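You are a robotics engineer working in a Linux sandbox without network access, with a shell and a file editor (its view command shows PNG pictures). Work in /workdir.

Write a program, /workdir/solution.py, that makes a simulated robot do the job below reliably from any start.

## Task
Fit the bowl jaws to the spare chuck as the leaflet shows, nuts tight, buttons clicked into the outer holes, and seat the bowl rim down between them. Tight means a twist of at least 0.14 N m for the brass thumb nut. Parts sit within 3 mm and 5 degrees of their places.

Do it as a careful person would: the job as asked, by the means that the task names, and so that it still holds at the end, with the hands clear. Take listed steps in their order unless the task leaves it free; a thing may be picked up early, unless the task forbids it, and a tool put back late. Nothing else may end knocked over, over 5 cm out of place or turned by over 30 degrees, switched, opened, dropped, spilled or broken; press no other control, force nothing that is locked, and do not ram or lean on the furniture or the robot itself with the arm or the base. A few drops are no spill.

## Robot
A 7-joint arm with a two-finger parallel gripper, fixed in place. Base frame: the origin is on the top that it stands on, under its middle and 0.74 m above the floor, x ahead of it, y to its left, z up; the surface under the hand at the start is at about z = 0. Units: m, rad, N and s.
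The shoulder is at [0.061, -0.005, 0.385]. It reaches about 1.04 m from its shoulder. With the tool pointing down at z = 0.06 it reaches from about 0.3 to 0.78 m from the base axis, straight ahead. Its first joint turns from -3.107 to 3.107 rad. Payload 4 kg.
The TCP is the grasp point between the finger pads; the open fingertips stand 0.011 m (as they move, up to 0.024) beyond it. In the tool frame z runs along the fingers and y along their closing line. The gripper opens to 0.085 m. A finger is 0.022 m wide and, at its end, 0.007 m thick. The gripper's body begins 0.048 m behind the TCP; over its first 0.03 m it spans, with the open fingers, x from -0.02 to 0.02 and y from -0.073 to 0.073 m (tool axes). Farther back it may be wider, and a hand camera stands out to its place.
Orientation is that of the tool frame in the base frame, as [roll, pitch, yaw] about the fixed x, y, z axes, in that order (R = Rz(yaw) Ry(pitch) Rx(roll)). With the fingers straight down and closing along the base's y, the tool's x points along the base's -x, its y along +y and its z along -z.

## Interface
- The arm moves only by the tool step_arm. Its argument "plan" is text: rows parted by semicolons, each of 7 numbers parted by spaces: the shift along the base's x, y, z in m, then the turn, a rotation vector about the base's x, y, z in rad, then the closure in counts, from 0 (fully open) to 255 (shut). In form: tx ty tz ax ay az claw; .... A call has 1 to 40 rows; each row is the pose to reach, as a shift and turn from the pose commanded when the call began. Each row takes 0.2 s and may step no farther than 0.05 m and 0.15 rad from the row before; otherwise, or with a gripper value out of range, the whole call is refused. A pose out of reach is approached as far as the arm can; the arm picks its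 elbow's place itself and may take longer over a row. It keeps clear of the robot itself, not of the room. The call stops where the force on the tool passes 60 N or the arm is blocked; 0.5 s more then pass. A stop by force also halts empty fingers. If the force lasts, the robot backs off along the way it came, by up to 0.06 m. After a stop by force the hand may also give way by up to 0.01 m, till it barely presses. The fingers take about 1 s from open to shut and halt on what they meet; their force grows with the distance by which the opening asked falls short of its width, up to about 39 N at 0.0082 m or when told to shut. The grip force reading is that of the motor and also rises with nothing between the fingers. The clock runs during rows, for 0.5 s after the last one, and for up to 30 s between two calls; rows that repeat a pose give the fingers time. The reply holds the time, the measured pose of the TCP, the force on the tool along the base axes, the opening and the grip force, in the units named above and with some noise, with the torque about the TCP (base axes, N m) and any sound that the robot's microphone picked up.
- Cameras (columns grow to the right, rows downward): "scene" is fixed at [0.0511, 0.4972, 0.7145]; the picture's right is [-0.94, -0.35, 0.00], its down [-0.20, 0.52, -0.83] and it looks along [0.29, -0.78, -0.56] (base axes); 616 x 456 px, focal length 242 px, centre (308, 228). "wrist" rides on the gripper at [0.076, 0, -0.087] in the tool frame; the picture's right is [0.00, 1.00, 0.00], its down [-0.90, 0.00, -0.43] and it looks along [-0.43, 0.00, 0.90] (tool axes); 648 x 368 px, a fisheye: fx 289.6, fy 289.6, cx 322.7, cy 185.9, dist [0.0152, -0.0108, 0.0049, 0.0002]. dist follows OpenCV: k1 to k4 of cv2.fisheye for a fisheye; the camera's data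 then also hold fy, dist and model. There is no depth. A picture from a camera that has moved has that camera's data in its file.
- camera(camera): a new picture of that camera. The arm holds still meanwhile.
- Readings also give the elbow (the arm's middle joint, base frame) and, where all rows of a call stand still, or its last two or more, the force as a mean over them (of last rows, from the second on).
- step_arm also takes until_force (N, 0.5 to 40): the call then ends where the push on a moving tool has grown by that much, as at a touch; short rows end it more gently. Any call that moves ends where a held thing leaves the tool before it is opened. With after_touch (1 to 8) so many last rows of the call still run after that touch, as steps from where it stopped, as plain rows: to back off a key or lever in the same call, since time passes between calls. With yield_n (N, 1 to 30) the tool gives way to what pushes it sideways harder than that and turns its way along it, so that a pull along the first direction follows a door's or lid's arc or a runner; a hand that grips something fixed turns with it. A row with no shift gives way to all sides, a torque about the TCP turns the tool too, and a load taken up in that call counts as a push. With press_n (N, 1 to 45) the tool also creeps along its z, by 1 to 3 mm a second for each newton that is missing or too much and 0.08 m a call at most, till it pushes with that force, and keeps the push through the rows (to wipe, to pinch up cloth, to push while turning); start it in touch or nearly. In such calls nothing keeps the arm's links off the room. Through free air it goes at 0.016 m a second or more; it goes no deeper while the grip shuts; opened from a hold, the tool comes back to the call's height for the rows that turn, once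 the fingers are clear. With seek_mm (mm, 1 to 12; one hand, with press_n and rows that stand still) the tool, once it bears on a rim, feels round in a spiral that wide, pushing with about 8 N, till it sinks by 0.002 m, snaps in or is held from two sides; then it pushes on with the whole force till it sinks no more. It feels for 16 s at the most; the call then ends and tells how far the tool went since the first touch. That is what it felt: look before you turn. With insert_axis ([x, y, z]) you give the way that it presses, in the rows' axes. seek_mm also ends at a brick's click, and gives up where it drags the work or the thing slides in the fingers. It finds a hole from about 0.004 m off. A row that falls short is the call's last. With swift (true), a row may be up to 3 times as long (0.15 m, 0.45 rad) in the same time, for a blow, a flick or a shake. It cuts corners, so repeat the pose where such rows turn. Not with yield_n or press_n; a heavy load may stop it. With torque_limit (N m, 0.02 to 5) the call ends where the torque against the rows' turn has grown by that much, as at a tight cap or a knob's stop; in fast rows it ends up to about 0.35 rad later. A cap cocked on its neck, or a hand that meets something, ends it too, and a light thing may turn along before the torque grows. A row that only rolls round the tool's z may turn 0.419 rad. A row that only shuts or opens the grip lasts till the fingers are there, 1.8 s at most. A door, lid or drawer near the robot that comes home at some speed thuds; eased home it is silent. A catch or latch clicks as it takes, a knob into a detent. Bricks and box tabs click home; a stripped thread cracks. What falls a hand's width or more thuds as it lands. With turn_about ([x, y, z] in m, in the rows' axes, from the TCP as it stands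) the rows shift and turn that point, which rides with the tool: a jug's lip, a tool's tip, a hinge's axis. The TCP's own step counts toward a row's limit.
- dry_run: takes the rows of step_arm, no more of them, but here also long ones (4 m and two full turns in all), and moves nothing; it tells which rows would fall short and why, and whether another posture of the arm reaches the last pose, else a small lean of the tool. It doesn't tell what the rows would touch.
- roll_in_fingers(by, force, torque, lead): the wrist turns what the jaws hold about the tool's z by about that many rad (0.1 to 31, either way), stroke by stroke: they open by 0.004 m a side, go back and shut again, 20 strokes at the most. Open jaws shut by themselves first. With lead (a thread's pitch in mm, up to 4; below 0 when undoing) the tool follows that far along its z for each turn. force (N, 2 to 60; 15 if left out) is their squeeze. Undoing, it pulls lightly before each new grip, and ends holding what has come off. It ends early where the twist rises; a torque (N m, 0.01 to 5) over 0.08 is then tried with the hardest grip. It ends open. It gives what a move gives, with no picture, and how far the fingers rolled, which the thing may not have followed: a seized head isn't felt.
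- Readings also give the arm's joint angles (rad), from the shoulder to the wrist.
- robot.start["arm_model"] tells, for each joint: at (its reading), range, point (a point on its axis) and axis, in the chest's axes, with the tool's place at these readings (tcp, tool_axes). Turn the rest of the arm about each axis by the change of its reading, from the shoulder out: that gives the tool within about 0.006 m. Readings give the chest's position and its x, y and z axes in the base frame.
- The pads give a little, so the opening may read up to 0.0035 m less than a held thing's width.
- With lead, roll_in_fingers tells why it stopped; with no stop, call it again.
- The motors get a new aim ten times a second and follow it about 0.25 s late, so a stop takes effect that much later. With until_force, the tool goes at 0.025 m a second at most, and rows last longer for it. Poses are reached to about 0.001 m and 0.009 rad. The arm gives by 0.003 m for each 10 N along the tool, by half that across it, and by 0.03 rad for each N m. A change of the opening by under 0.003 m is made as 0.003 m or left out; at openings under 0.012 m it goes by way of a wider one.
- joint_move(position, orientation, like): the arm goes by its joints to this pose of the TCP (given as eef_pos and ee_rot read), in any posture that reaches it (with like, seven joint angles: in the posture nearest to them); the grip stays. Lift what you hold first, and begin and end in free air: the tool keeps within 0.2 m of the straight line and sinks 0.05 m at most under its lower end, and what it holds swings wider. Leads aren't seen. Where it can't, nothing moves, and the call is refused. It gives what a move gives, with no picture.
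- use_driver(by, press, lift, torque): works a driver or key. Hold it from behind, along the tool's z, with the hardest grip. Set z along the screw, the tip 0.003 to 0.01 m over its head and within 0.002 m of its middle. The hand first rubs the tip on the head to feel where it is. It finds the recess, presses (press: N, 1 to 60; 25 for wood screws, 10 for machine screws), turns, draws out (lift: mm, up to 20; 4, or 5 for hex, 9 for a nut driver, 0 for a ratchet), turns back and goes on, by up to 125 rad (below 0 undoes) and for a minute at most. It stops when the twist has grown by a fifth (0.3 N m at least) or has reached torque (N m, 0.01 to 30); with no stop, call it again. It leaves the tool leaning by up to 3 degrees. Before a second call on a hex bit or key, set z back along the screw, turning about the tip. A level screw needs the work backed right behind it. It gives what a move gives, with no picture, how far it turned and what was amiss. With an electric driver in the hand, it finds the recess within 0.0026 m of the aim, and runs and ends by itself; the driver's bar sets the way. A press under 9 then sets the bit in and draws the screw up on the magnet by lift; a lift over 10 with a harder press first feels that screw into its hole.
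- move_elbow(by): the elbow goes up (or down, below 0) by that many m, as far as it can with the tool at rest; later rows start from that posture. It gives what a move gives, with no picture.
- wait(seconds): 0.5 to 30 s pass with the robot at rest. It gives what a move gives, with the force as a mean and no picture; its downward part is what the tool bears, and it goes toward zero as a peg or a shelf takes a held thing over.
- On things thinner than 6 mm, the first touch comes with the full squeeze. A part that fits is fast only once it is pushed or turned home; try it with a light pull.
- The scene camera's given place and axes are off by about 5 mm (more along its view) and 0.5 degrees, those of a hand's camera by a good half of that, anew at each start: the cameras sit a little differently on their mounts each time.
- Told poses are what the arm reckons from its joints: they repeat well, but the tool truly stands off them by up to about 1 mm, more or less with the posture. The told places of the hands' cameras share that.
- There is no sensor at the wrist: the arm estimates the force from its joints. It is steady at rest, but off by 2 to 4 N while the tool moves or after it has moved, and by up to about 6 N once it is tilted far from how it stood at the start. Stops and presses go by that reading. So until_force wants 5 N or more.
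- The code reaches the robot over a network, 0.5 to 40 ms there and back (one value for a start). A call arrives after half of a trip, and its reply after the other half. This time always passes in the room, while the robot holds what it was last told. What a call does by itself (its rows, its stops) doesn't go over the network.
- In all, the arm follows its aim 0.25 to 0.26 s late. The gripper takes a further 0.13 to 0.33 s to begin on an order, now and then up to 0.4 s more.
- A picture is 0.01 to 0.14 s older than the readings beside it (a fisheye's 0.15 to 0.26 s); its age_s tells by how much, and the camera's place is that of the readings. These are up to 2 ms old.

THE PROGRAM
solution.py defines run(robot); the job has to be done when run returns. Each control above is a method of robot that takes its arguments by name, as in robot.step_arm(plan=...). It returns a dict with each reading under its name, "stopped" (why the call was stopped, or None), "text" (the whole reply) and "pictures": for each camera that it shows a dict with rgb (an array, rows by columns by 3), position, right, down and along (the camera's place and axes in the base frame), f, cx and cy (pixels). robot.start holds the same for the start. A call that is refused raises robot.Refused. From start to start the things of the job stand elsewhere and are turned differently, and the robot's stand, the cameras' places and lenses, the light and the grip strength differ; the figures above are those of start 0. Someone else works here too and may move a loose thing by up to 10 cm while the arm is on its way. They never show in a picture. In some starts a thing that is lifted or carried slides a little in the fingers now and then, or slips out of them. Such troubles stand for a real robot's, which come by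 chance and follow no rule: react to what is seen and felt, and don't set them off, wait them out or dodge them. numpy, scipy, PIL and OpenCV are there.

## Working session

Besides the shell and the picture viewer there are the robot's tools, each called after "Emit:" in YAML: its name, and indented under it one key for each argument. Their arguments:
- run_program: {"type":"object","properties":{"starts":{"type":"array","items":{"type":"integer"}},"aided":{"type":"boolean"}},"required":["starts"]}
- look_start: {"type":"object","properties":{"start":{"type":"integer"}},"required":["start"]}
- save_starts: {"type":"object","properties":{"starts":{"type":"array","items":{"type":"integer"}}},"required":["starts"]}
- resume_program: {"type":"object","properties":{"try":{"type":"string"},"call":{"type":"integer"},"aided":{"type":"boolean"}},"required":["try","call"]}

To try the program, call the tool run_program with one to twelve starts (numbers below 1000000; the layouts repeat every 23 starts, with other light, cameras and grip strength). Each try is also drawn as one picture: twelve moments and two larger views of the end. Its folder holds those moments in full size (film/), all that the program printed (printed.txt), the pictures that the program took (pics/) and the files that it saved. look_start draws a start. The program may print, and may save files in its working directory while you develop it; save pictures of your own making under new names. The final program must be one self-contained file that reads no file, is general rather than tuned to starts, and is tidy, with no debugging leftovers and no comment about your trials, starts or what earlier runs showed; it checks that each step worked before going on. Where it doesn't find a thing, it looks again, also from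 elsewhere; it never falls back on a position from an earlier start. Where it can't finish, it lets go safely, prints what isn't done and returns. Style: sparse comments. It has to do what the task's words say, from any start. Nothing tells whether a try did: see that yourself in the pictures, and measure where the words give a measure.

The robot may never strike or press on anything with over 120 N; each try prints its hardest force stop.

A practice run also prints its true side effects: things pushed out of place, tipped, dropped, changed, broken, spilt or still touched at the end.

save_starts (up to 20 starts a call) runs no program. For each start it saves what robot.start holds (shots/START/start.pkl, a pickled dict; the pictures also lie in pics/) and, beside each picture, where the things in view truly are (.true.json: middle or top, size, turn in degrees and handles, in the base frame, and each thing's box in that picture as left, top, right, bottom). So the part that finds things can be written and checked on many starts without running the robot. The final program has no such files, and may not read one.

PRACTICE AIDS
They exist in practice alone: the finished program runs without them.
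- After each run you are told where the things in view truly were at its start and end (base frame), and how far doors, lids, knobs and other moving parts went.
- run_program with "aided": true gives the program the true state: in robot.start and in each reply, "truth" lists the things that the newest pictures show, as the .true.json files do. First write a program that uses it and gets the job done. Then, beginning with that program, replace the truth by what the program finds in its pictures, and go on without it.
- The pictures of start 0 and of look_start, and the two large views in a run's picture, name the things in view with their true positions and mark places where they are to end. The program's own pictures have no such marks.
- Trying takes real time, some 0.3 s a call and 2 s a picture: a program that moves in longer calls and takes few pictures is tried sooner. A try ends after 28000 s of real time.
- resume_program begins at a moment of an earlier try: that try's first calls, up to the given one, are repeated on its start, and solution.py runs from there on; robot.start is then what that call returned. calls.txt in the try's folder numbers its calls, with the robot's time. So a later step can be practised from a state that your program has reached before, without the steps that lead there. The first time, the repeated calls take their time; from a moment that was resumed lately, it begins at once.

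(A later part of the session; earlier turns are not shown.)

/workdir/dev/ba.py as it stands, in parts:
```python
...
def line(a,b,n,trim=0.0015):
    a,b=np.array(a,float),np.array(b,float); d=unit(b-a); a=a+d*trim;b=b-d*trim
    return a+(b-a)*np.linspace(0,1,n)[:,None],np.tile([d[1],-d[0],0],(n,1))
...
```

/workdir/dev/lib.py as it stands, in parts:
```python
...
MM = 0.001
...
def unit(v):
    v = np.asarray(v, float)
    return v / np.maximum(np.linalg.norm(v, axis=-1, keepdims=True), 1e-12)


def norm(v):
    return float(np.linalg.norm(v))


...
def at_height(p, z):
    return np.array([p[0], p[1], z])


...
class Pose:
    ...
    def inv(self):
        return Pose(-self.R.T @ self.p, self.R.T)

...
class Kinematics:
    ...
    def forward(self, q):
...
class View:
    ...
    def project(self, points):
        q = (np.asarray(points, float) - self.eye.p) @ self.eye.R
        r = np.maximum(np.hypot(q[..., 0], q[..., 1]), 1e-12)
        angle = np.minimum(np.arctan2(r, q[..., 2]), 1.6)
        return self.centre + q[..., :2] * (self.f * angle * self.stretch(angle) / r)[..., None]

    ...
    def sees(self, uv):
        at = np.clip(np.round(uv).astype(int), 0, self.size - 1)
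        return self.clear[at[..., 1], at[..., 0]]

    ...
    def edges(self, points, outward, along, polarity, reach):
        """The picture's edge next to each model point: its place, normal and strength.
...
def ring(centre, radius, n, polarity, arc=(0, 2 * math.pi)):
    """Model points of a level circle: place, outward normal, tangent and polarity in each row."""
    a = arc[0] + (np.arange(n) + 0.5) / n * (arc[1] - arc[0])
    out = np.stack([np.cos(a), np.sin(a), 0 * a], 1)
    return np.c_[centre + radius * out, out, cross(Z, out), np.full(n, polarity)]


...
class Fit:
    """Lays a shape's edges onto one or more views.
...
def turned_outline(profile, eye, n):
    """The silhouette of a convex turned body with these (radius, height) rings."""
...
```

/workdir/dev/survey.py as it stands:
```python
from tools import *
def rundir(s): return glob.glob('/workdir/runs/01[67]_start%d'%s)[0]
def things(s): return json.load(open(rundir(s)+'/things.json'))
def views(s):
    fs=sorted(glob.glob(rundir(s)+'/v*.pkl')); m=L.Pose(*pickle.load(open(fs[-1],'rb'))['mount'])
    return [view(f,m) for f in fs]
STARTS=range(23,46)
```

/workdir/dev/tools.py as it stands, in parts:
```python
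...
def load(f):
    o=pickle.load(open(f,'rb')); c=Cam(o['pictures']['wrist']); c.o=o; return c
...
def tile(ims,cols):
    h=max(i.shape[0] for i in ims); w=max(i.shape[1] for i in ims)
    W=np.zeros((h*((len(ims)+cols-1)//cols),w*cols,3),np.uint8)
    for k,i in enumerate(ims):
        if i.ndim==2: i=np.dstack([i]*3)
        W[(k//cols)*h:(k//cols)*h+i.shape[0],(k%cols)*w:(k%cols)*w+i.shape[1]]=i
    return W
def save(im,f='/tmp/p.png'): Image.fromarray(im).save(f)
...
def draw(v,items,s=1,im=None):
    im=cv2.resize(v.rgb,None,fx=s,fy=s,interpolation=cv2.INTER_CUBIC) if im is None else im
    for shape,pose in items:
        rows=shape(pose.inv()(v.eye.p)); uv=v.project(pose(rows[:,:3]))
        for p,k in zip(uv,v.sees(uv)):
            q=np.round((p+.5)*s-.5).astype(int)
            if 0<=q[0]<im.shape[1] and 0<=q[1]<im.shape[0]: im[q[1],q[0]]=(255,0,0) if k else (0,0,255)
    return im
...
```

View /tmp/p.png

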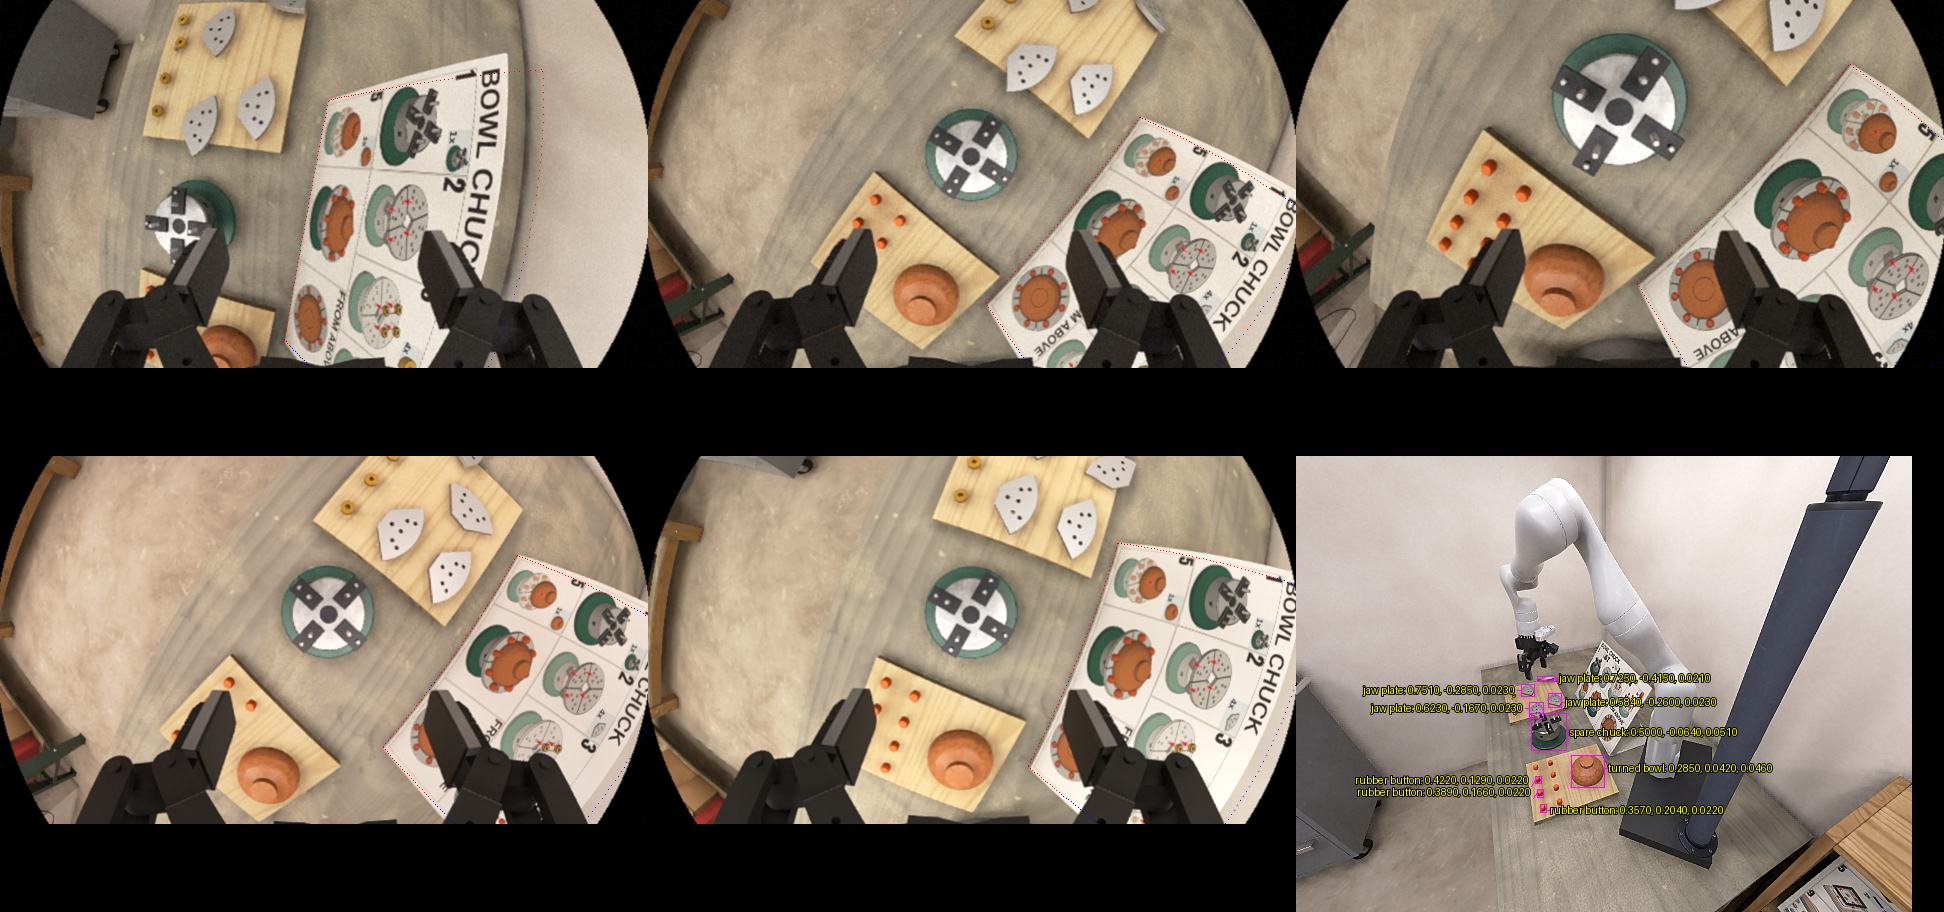

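```bash
cd /workdir/dev; cat > q.py <<'E'
from survey import *
from lib import *
for s in list(range(23))+[28,46,500]:
    st=pickle.load(open('../shots/%d/start.pkl'%s,'rb')); k=Kinematics(st)
    print(s,k.shoulder.round(3),np.round(st['pictures']['scene']['position'],2),round(k.hand,3),np.round(st['eef_pos'],2))
import PIL.Image as I
ims=[np.array(I.open(f).convert('RGB')) for f in sorted(glob.glob('../runs/016_start28/film/*'))[6:12]]
ims+=[np.array(I.open('../shots/%d/pics/000_scene.png'%s).convert('RGB')) for s in (5,14,22)]
save(tile(ims,3))
E
python3 q.py
```

```text
0 [ 0.06  -0.     0.385] [0.05 0.5  0.71] 0.31 [ 0.54 -0.11  0.28]
1 [ 0.06  -0.     0.385] [0.05 0.65 0.71] 0.31 [0.58 0.05 0.27]
2 [ 0.06  -0.     0.385] [0.05 0.5  0.55] 0.31 [0.48 0.02 0.38]
3 [ 0.06  -0.     0.385] [0.05 0.5  0.71] 0.31 [ 0.54 -0.07  0.32]
4 [ 0.06  -0.     0.385] [0.4  0.65 0.71] 0.31 [ 0.53 -0.11  0.37]
5 [0.06  0.    0.385] [0.4  0.5  0.55] 0.31 [ 0.53 -0.11  0.27]
6 [0.06  0.    0.385] [ 0.4  -0.65  0.71] 0.31 [ 0.03 -0.46  0.32]
7 [0.06  0.    0.385] [0.4  0.65 0.55] 0.31 [0.33 0.27 0.32]
8 [0.06  0.    0.385] [ 0.4  -0.65  0.55] 0.31 [ 0.51 -0.2   0.29]
9 [ 0.06  -0.     0.385] [0.05 0.65 0.71] 0.31 [ 0.49 -0.23  0.36]
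10 [ 0.06  -0.     0.385] [ 0.4  -0.5   0.55] 0.31 [0.52 0.17 0.36]
11 [ 0.06  -0.     0.385] [0.22 0.5  0.55] 0.31 [0.51 0.19 0.36]
12 [0.06  0.    0.385] [0.05 0.65 0.71] 0.31 [ 0.37 -0.25  0.35]
13 [0.06  0.    0.385] [0.4  0.5  0.71] 0.31 [ 0.28 -0.36  0.35]
14 [0.06  0.    0.385] [0.05 0.5  0.71] 0.31 [ 0.5  -0.22  0.36]
15 [ 0.06  -0.     0.385] [ 0.4  -0.5   0.71] 0.31 [0.43 0.27 0.38]
16 [ 0.06  -0.     0.385] [ 0.4  -0.5   0.71] 0.31 [0.47 0.14 0.27]
17 [0.06  0.    0.385] [0.22 0.5  0.71] 0.31 [ 0.48 -0.32  0.34]
18 [0.06  0.    0.385] [0.05 0.65 0.71] 0.31 [ 0.48 -0.03  0.33]
19 [0.06  0.    0.385] [ 0.4  -0.5   0.55] 0.31 [0.47 0.27 0.36]
20 [0.06  0.    0.385] [ 0.4  -0.65  0.71] 0.31 [0.48 0.31 0.29]
21 [ 0.06  -0.     0.385] [0.4  0.5  0.71] 0.31 [ 0.39 -0.32  0.29]
22 [0.06  0.    0.385] [ 0.4  -0.5   0.71] 0.31 [0.54 0.04 0.31]
28 [0.06  0.    0.385] [ 0.4  -0.5   0.55] 0.31 [0.34 0.32 0.31]
46 [ 0.06  -0.     0.385] [0.22 0.65 0.71] 0.31 [ 0.53 -0.    0.34]
500 [ 0.06  -0.     0.385] [ 0.4  -0.5   0.71] 0.31 [0.44 0.28 0.32]
```

View /tmp/p.png

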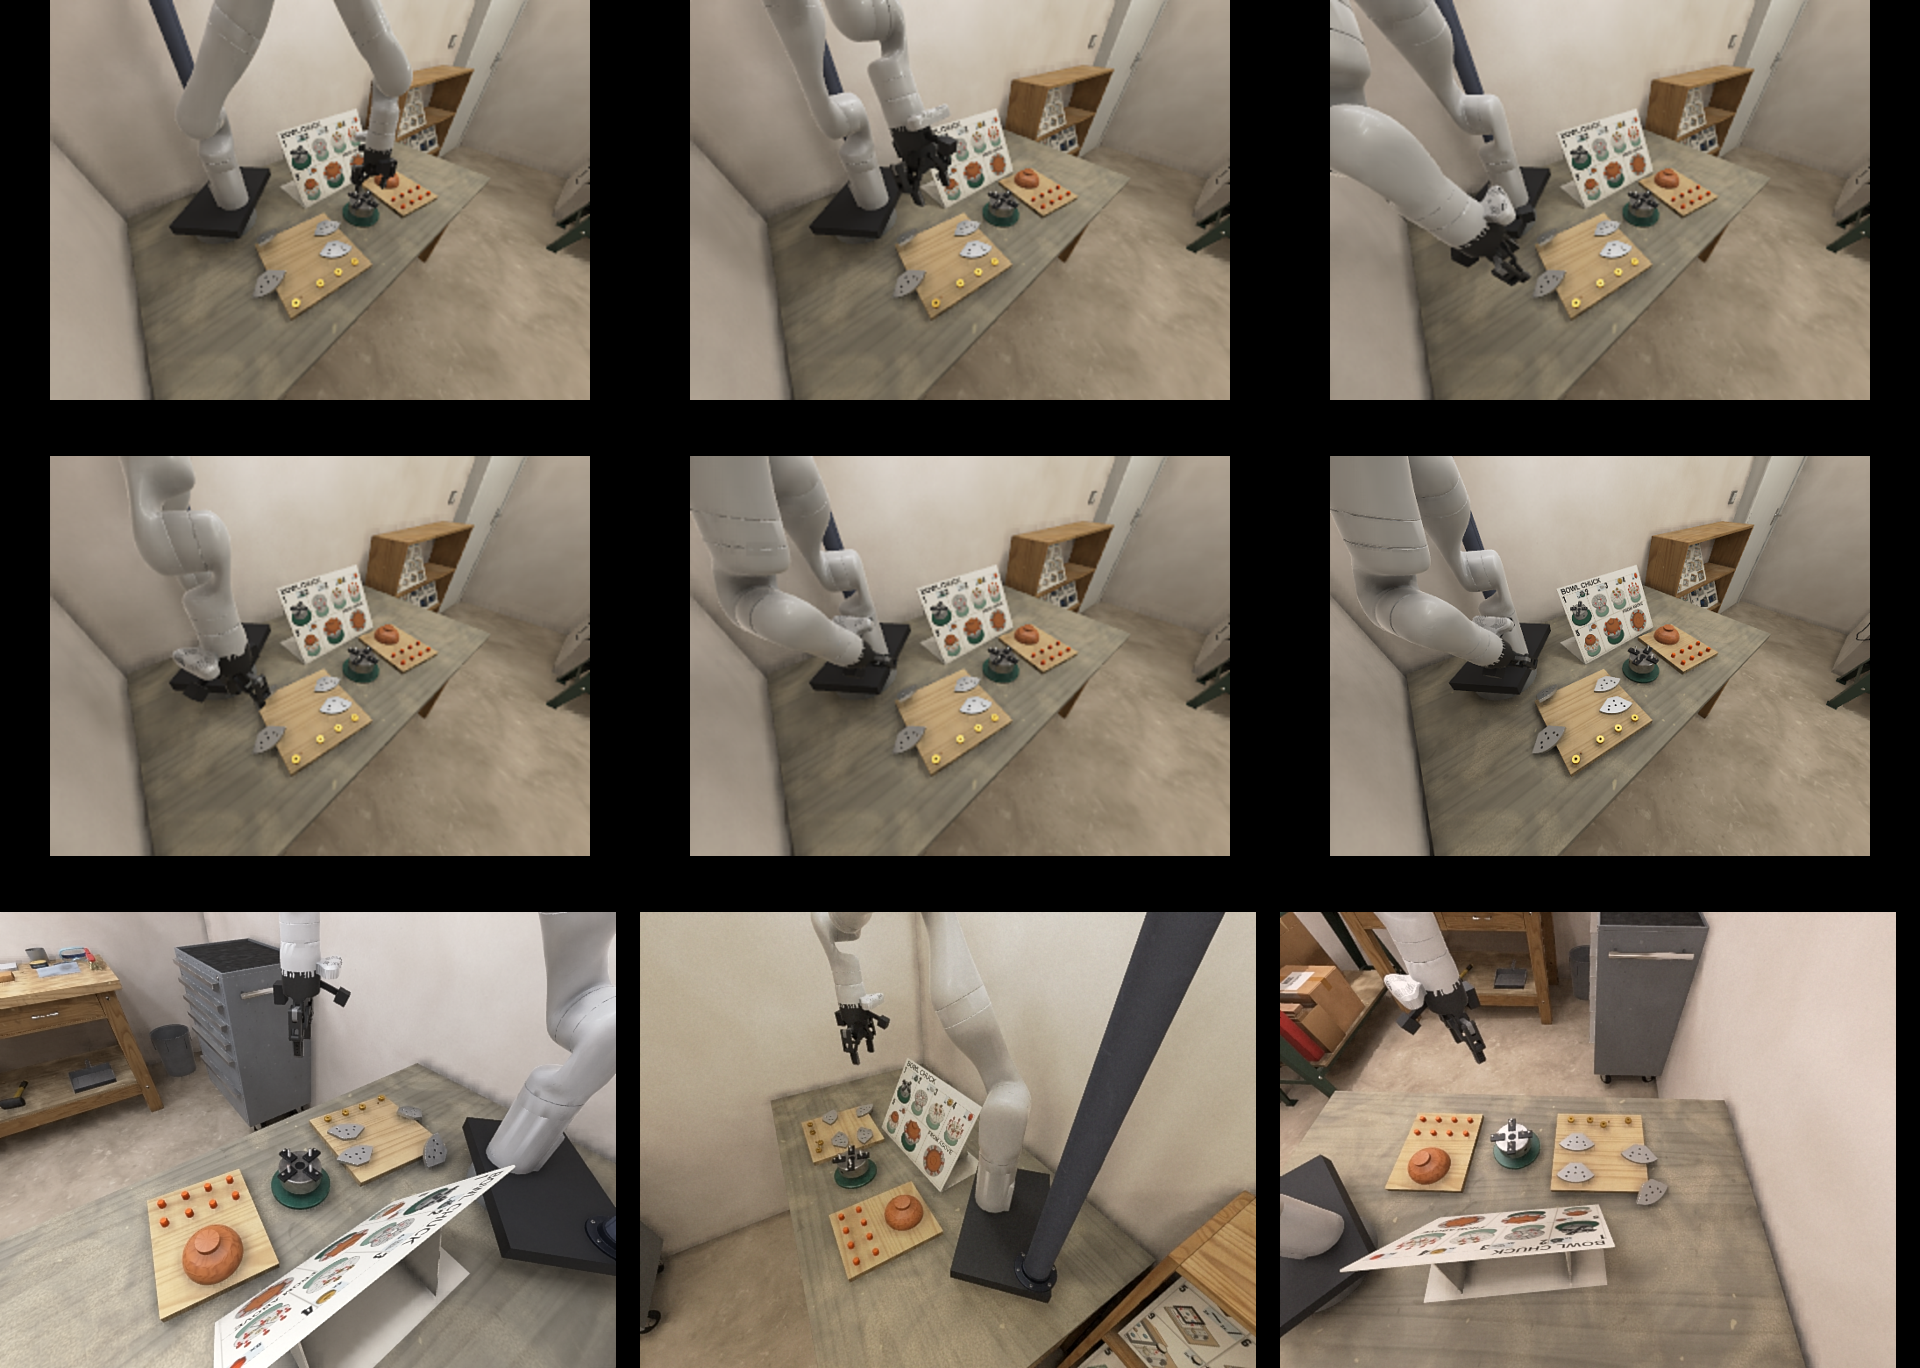

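```bash
cd /workdir/dev; cat > q.py <<'E'
from survey import *
from lib import *
def proj(pic,P):
    q=(np.array(P)-pic['position'])@np.array([pic['right'],pic['down'],pic['along']]).T
    return np.c_[pic['cx']+pic['f']*q[:,0]/q[:,2],pic['cy']+pic['f']*q[:,1]/q[:,2]]
def back(pic,uv,z):
    d=np.array([(uv[0]-pic['cx'])/pic['f'],(uv[1]-pic['cy'])/pic['f'],1])@np.array([pic['right'],pic['down'],pic['along']])
    return pic['position']+d*(z-pic['position'][2])/d[2]
S={s:pickle.load(open('../shots/%d/start.pkl'%s,'rb')) for s in range(23)}
for z in (0.05,0.1):
    print(z,[back(S[14]['pictures']['scene'],uv,z).round(3) for uv in ((311,360),(410,380),(410,263))],[back(S[5]['pictures']['scene'],uv,z).round(3) for uv in ((464,206),(497,336))])
def box(im,pic,T,lo,hi,s,o,c):
    C=np.array(list(itertools.product(*zip(lo,hi)))); uv=((proj(pic,T(C))-o+.5)*s).astype(int)
    for i in range(8):
        for b in (1,2,4):
            if not i&b: cv2.line(im,tuple(map(int,uv[i])),tuple(map(int,uv[i|b])),c,1)
ims=[]
for s in (5,22,7,11,19,8):
    st=S[s]; pic=st['pictures']['scene']; T=Pose(st['eef_pos'],Rotation.from_euler('xyz',st['ee_rot']).as_matrix())
    c=proj(pic,T([[0.02,0,-.1]]))[0].astype(int); o=np.clip(c-80,0,[616-160,456-160])
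    im=cv2.resize(np.ascontiguousarray(pic['rgb'][o[1]:o[1]+160,o[0]:o[0]+160,:3]),None,fx=4,fy=4,interpolation=cv2.INTER_CUBIC)
    box(im,pic,T,(0.05,-.022,-.13),(.105,.022,-.08),4,o,(255,0,0))
    box(im,pic,T,(0.03,-.046,-.185),(.085,.046,-.14),4,o,(0,0,255))
    box(im,pic,T,(-0.038,-.045,-.15),(.038,.045,-.078),4,o,(0,255,0))
    ims.append(im)
save(tile(ims,3))
k=Kinematics(S[0]); print(k.forward(np.array(S[0]['joint angles']))[1])
E
python3 q.py
```

```text
0.05 [array([0.122, 0.199, 0.05 ]), array([-0.102,  0.186,  0.05 ]), array([-0.107, -0.181,  0.05 ])] [array([ 0.098, -0.184,  0.05 ]), array([0.112, 0.192, 0.05 ])]
0.1 [array([0.117, 0.221, 0.1  ]), array([-0.091,  0.209,  0.1  ]), array([-0.095, -0.13 ,  0.1  ])] [array([ 0.128, -0.117,  0.1  ]), array([0.14 , 0.222, 0.1  ])]
[[ 0.06   -0.      0.2564]
 [ 0.0614 -0.0052  0.3847]
 [ 0.1853  0.0223  0.5528]
 [ 0.3098  0.0611  0.7179]
 [ 0.4609 -0.0515  0.6286]
 [ 0.5366 -0.1112  0.5847]
 [ 0.5367 -0.1111  0.4172]]
```

View /tmp/p.png

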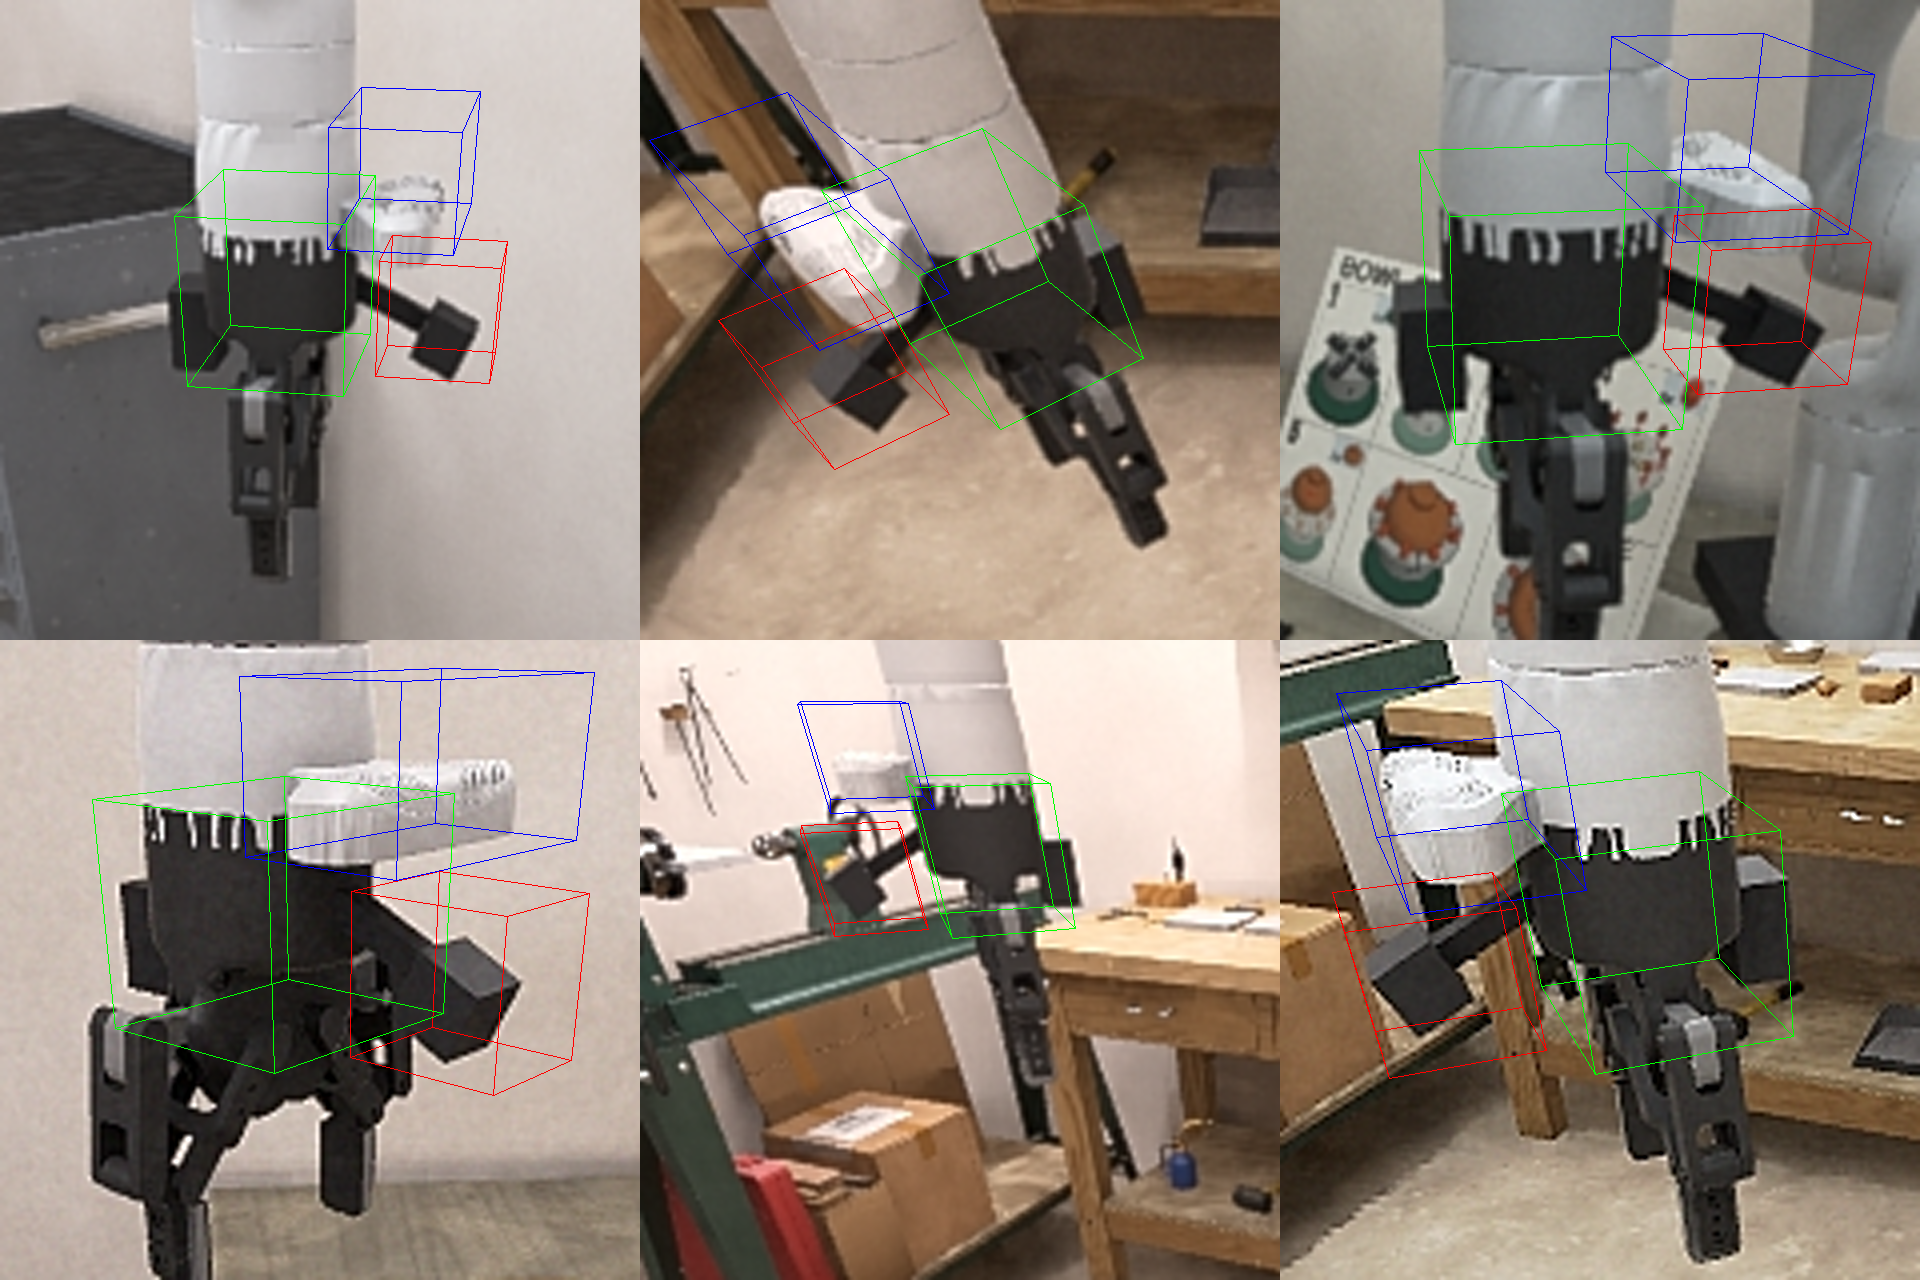

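```bash
cd /workdir/dev; cat > q.py <<'E'
from survey import *
from lib import *
from scipy.optimize import least_squares
zs=np.array([-56,-50,-42,-33,-24,-16,-10])*MM
r0=np.array([56,55.5,53.5,49.5,43,35,24])*MM
def shape_of(r,foot=0.0217):
    def shape(eye):
        body=turned_outline(list(zip(r,zs)),eye,90)
        return np.vstack([ring(0,foot,40,0),body])
    return shape
data=[]
for s in STARTS:
    g={t['name']:t for t in things(s)}
    if 'turned bowl' not in g: continue
    P=Pose(at_height(g['turned bowl']['centre'],0.074))
    vs=[v for v in views(s) if v.sees(v.project(P(ring(-0.04*Z,0.06,12,0)[:,:3]))).all() and norm(v.eye.p-P.p)<0.36]
    if len(vs)>=2: data.append((s,P,vs))
print([(s,len(vs)) for s,P,vs in data])
r=r0.copy()
for it in range(4):
    A=[];B=[];W=[];F=[]
    for i,(s,P,vs) in enumerate(data):
        f=Fit(vs,shape_of(r),P,[.003,.003,0,0,0,0],(4,3,2)); data[i]=(s,f.pose,vs)
        for v in vs:
            rows=shape_of(r)(f.pose.inv()(v.eye.p)); pts=f.pose(rows[:,:3])
            off,n,w,seen=v.edges(pts,rows[:,3:6],rows[:,6:9],rows[:,9],5 if it<2 else 2.5)
            rad=unit(rows[:,:3]*[1,1,0]); d=np.sum((v.project(pts+1e-4*rad)-v.project(pts))*n,1)/1e-4
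            k=seen&(w>0); F+=list((off/d)[:40][k[:40]]); k[:40]=False
            H=np.stack([np.interp(rows[:,2],zs,e) for e in np.eye(len(zs))],1)
            A.append((H*d[:,None])[k]); B.append(off[k])
    A=np.vstack(A);B=np.concatenate(B)
    x=least_squares(lambda x:np.r_[A@x*MM-B,0.05*x],np.zeros(len(zs)),loss='cauchy',f_scale=0.5).x
    r=r+x*MM; print(r*1000,f.match,np.median(F)*1000)
ims=[]
for s,P,vs in data[:4]:
    for v in vs[:3]:
        c=(v.project(P.p-0.03*Z)*3).astype(int); im=draw(v,[(shape_of(r),P)],3); o=np.clip(c-220,0,None)
        ims.append(im[o[1]:o[1]+440,o[0]:o[0]+440])
save(tile(ims[:8],4))
E
python3 q.py
```

```text
[(23, 2), (24, 2), (26, 2), (27, 2), (29, 2), (30, 2), (32, 2), (33, 2), (34, 2), (35, 2), (37, 2), (38, 2), (39, 3), (40, 2), (41, 2), (42, 2), (44, 2), (45, 2)]
[55.878  55.9587 54.3309 50.953  44.8003 36.4892 19.6528] 0.6730769230769231 -0.031584787224745364
[55.7603 55.8634 54.22   51.0616 44.8623 36.7976 19.6528] 0.8038461538461539 -0.10305614403747082
[55.7175 55.8492 54.2248 51.0795 44.8924 36.5989 19.6528] 0.8192307692307692 -0.12981057591478085
[55.705  55.8477 54.2329 51.0868 44.9201 36.5323 19.6528] 0.8153846153846154 -0.128312795200583
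```

View /tmp/p.png

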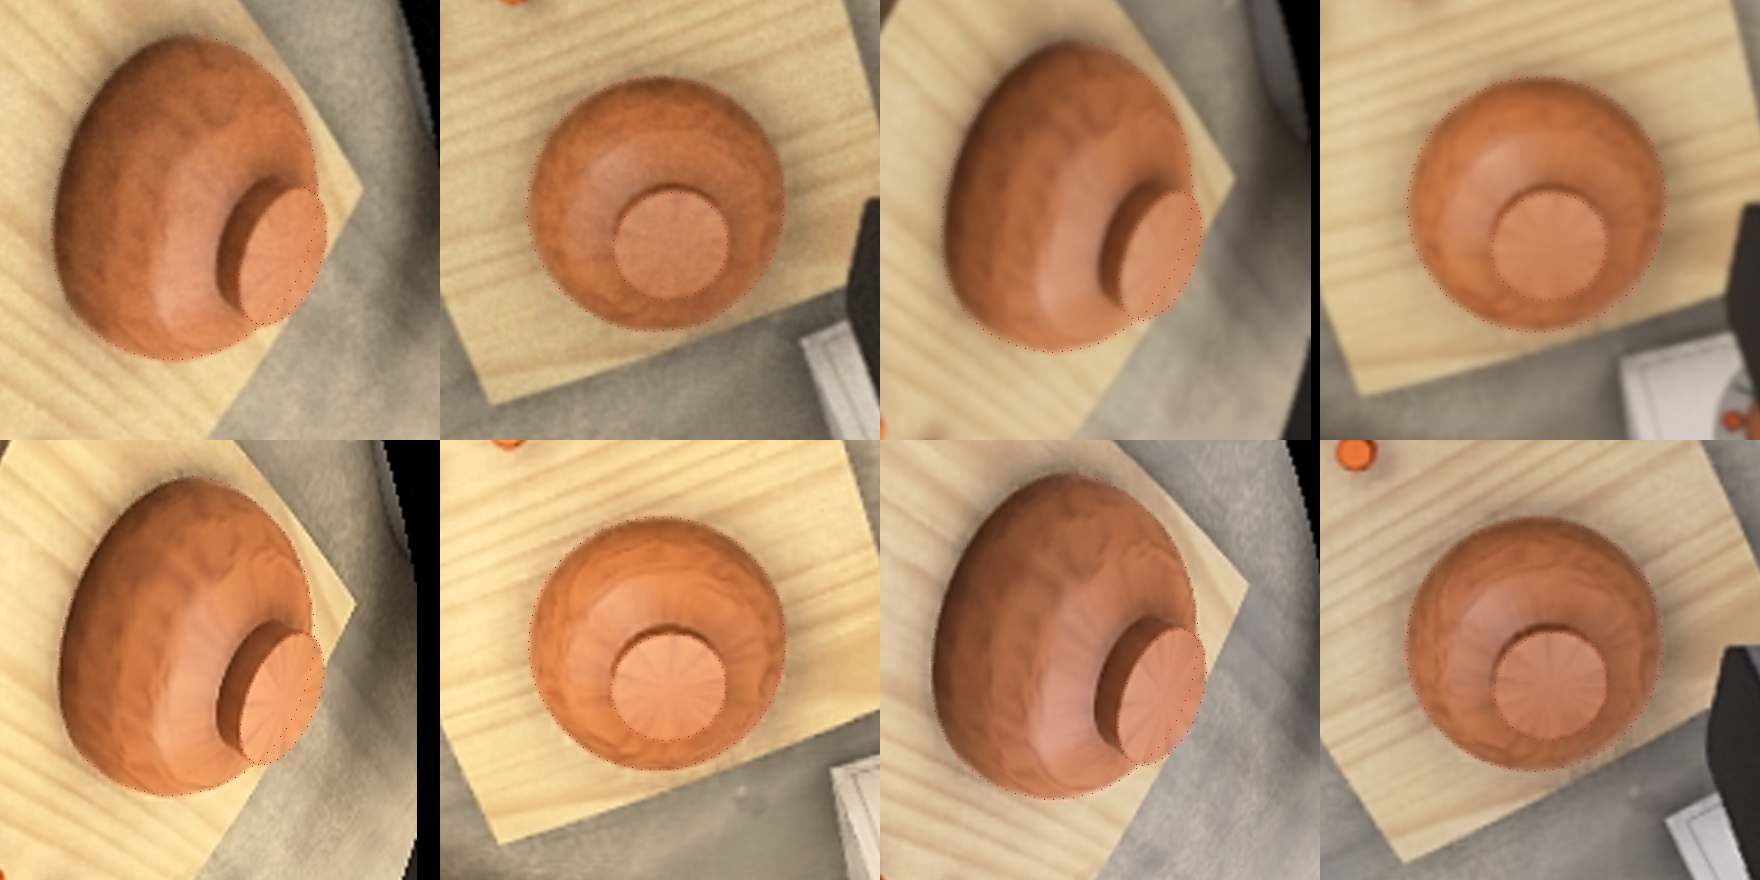

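```bash
cd /workdir/dev; cat > q.py <<'E'
from survey import *
from lib import *
import collections
C=collections.Counter()
for s in STARTS:
    T=things(s)
    for t in T:
        if 'plate' not in t['name']: C[t['name'],tuple(t['foot_top_z']),t['tilt']]+=1
    B=np.array([t['centre'] for t in T if 'rubber' in t['name']]); N=np.array([t['centre'] for t in T if 'nut' in t['name']]).reshape(-1,3)
    d=lambda B: np.sort(np.linalg.norm(B[:,None]-B,axis=2),1)[:,1].min().round(3) if len(B)>1 else None
    print(s,len(B),d(B),len(N),d(N),end=' | ')
print()
for k,v in sorted(C.items()): print(k,v)
E
python3 q.py
```

```text
23 8 0.049 4 0.05 | 24 8 0.05 4 0.059 | 25 8 0.049 4 0.048 | 26 6 0.05 4 0.044 | 27 6 0.05 4 0.039 | 28 7 0.049 4 0.06 | 29 6 0.05 4 0.036 | 30 8 0.049 4 0.049 | 31 6 0.049 4 0.053 | 32 6 0.05 4 0.053 | 33 6 0.05 4 0.039 | 34 8 0.049 4 0.059 | 35 8 0.05 4 0.06 | 36 8 0.05 4 0.042 | 37 8 0.049 4 0.044 | 38 8 0.05 4 0.043 | 39 6 0.05 4 0.055 | 40 8 0.05 4 0.043 | 41 6 0.05 4 0.044 | 42 6 0.05 4 0.059 | 43 8 0.049 4 0.047 | 44 8 0.05 4 0.06 | 45 6 0.049 4 0.045 | 
('bowl jaws leaflet', (0.0, 0.265), 0) 4
('brass thumb nut', (0.018, 0.032), 0) 92
('button board', (0.0, 0.018), 0) 5
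('jaw board', (0.0, 0.025), 0) 6
('rubber button', (0.009, 0.034), 0) 163
('spare chuck', (0.0, 0.102), 0) 23
('turned bowl', (0.018, 0.074), 0) 23
```

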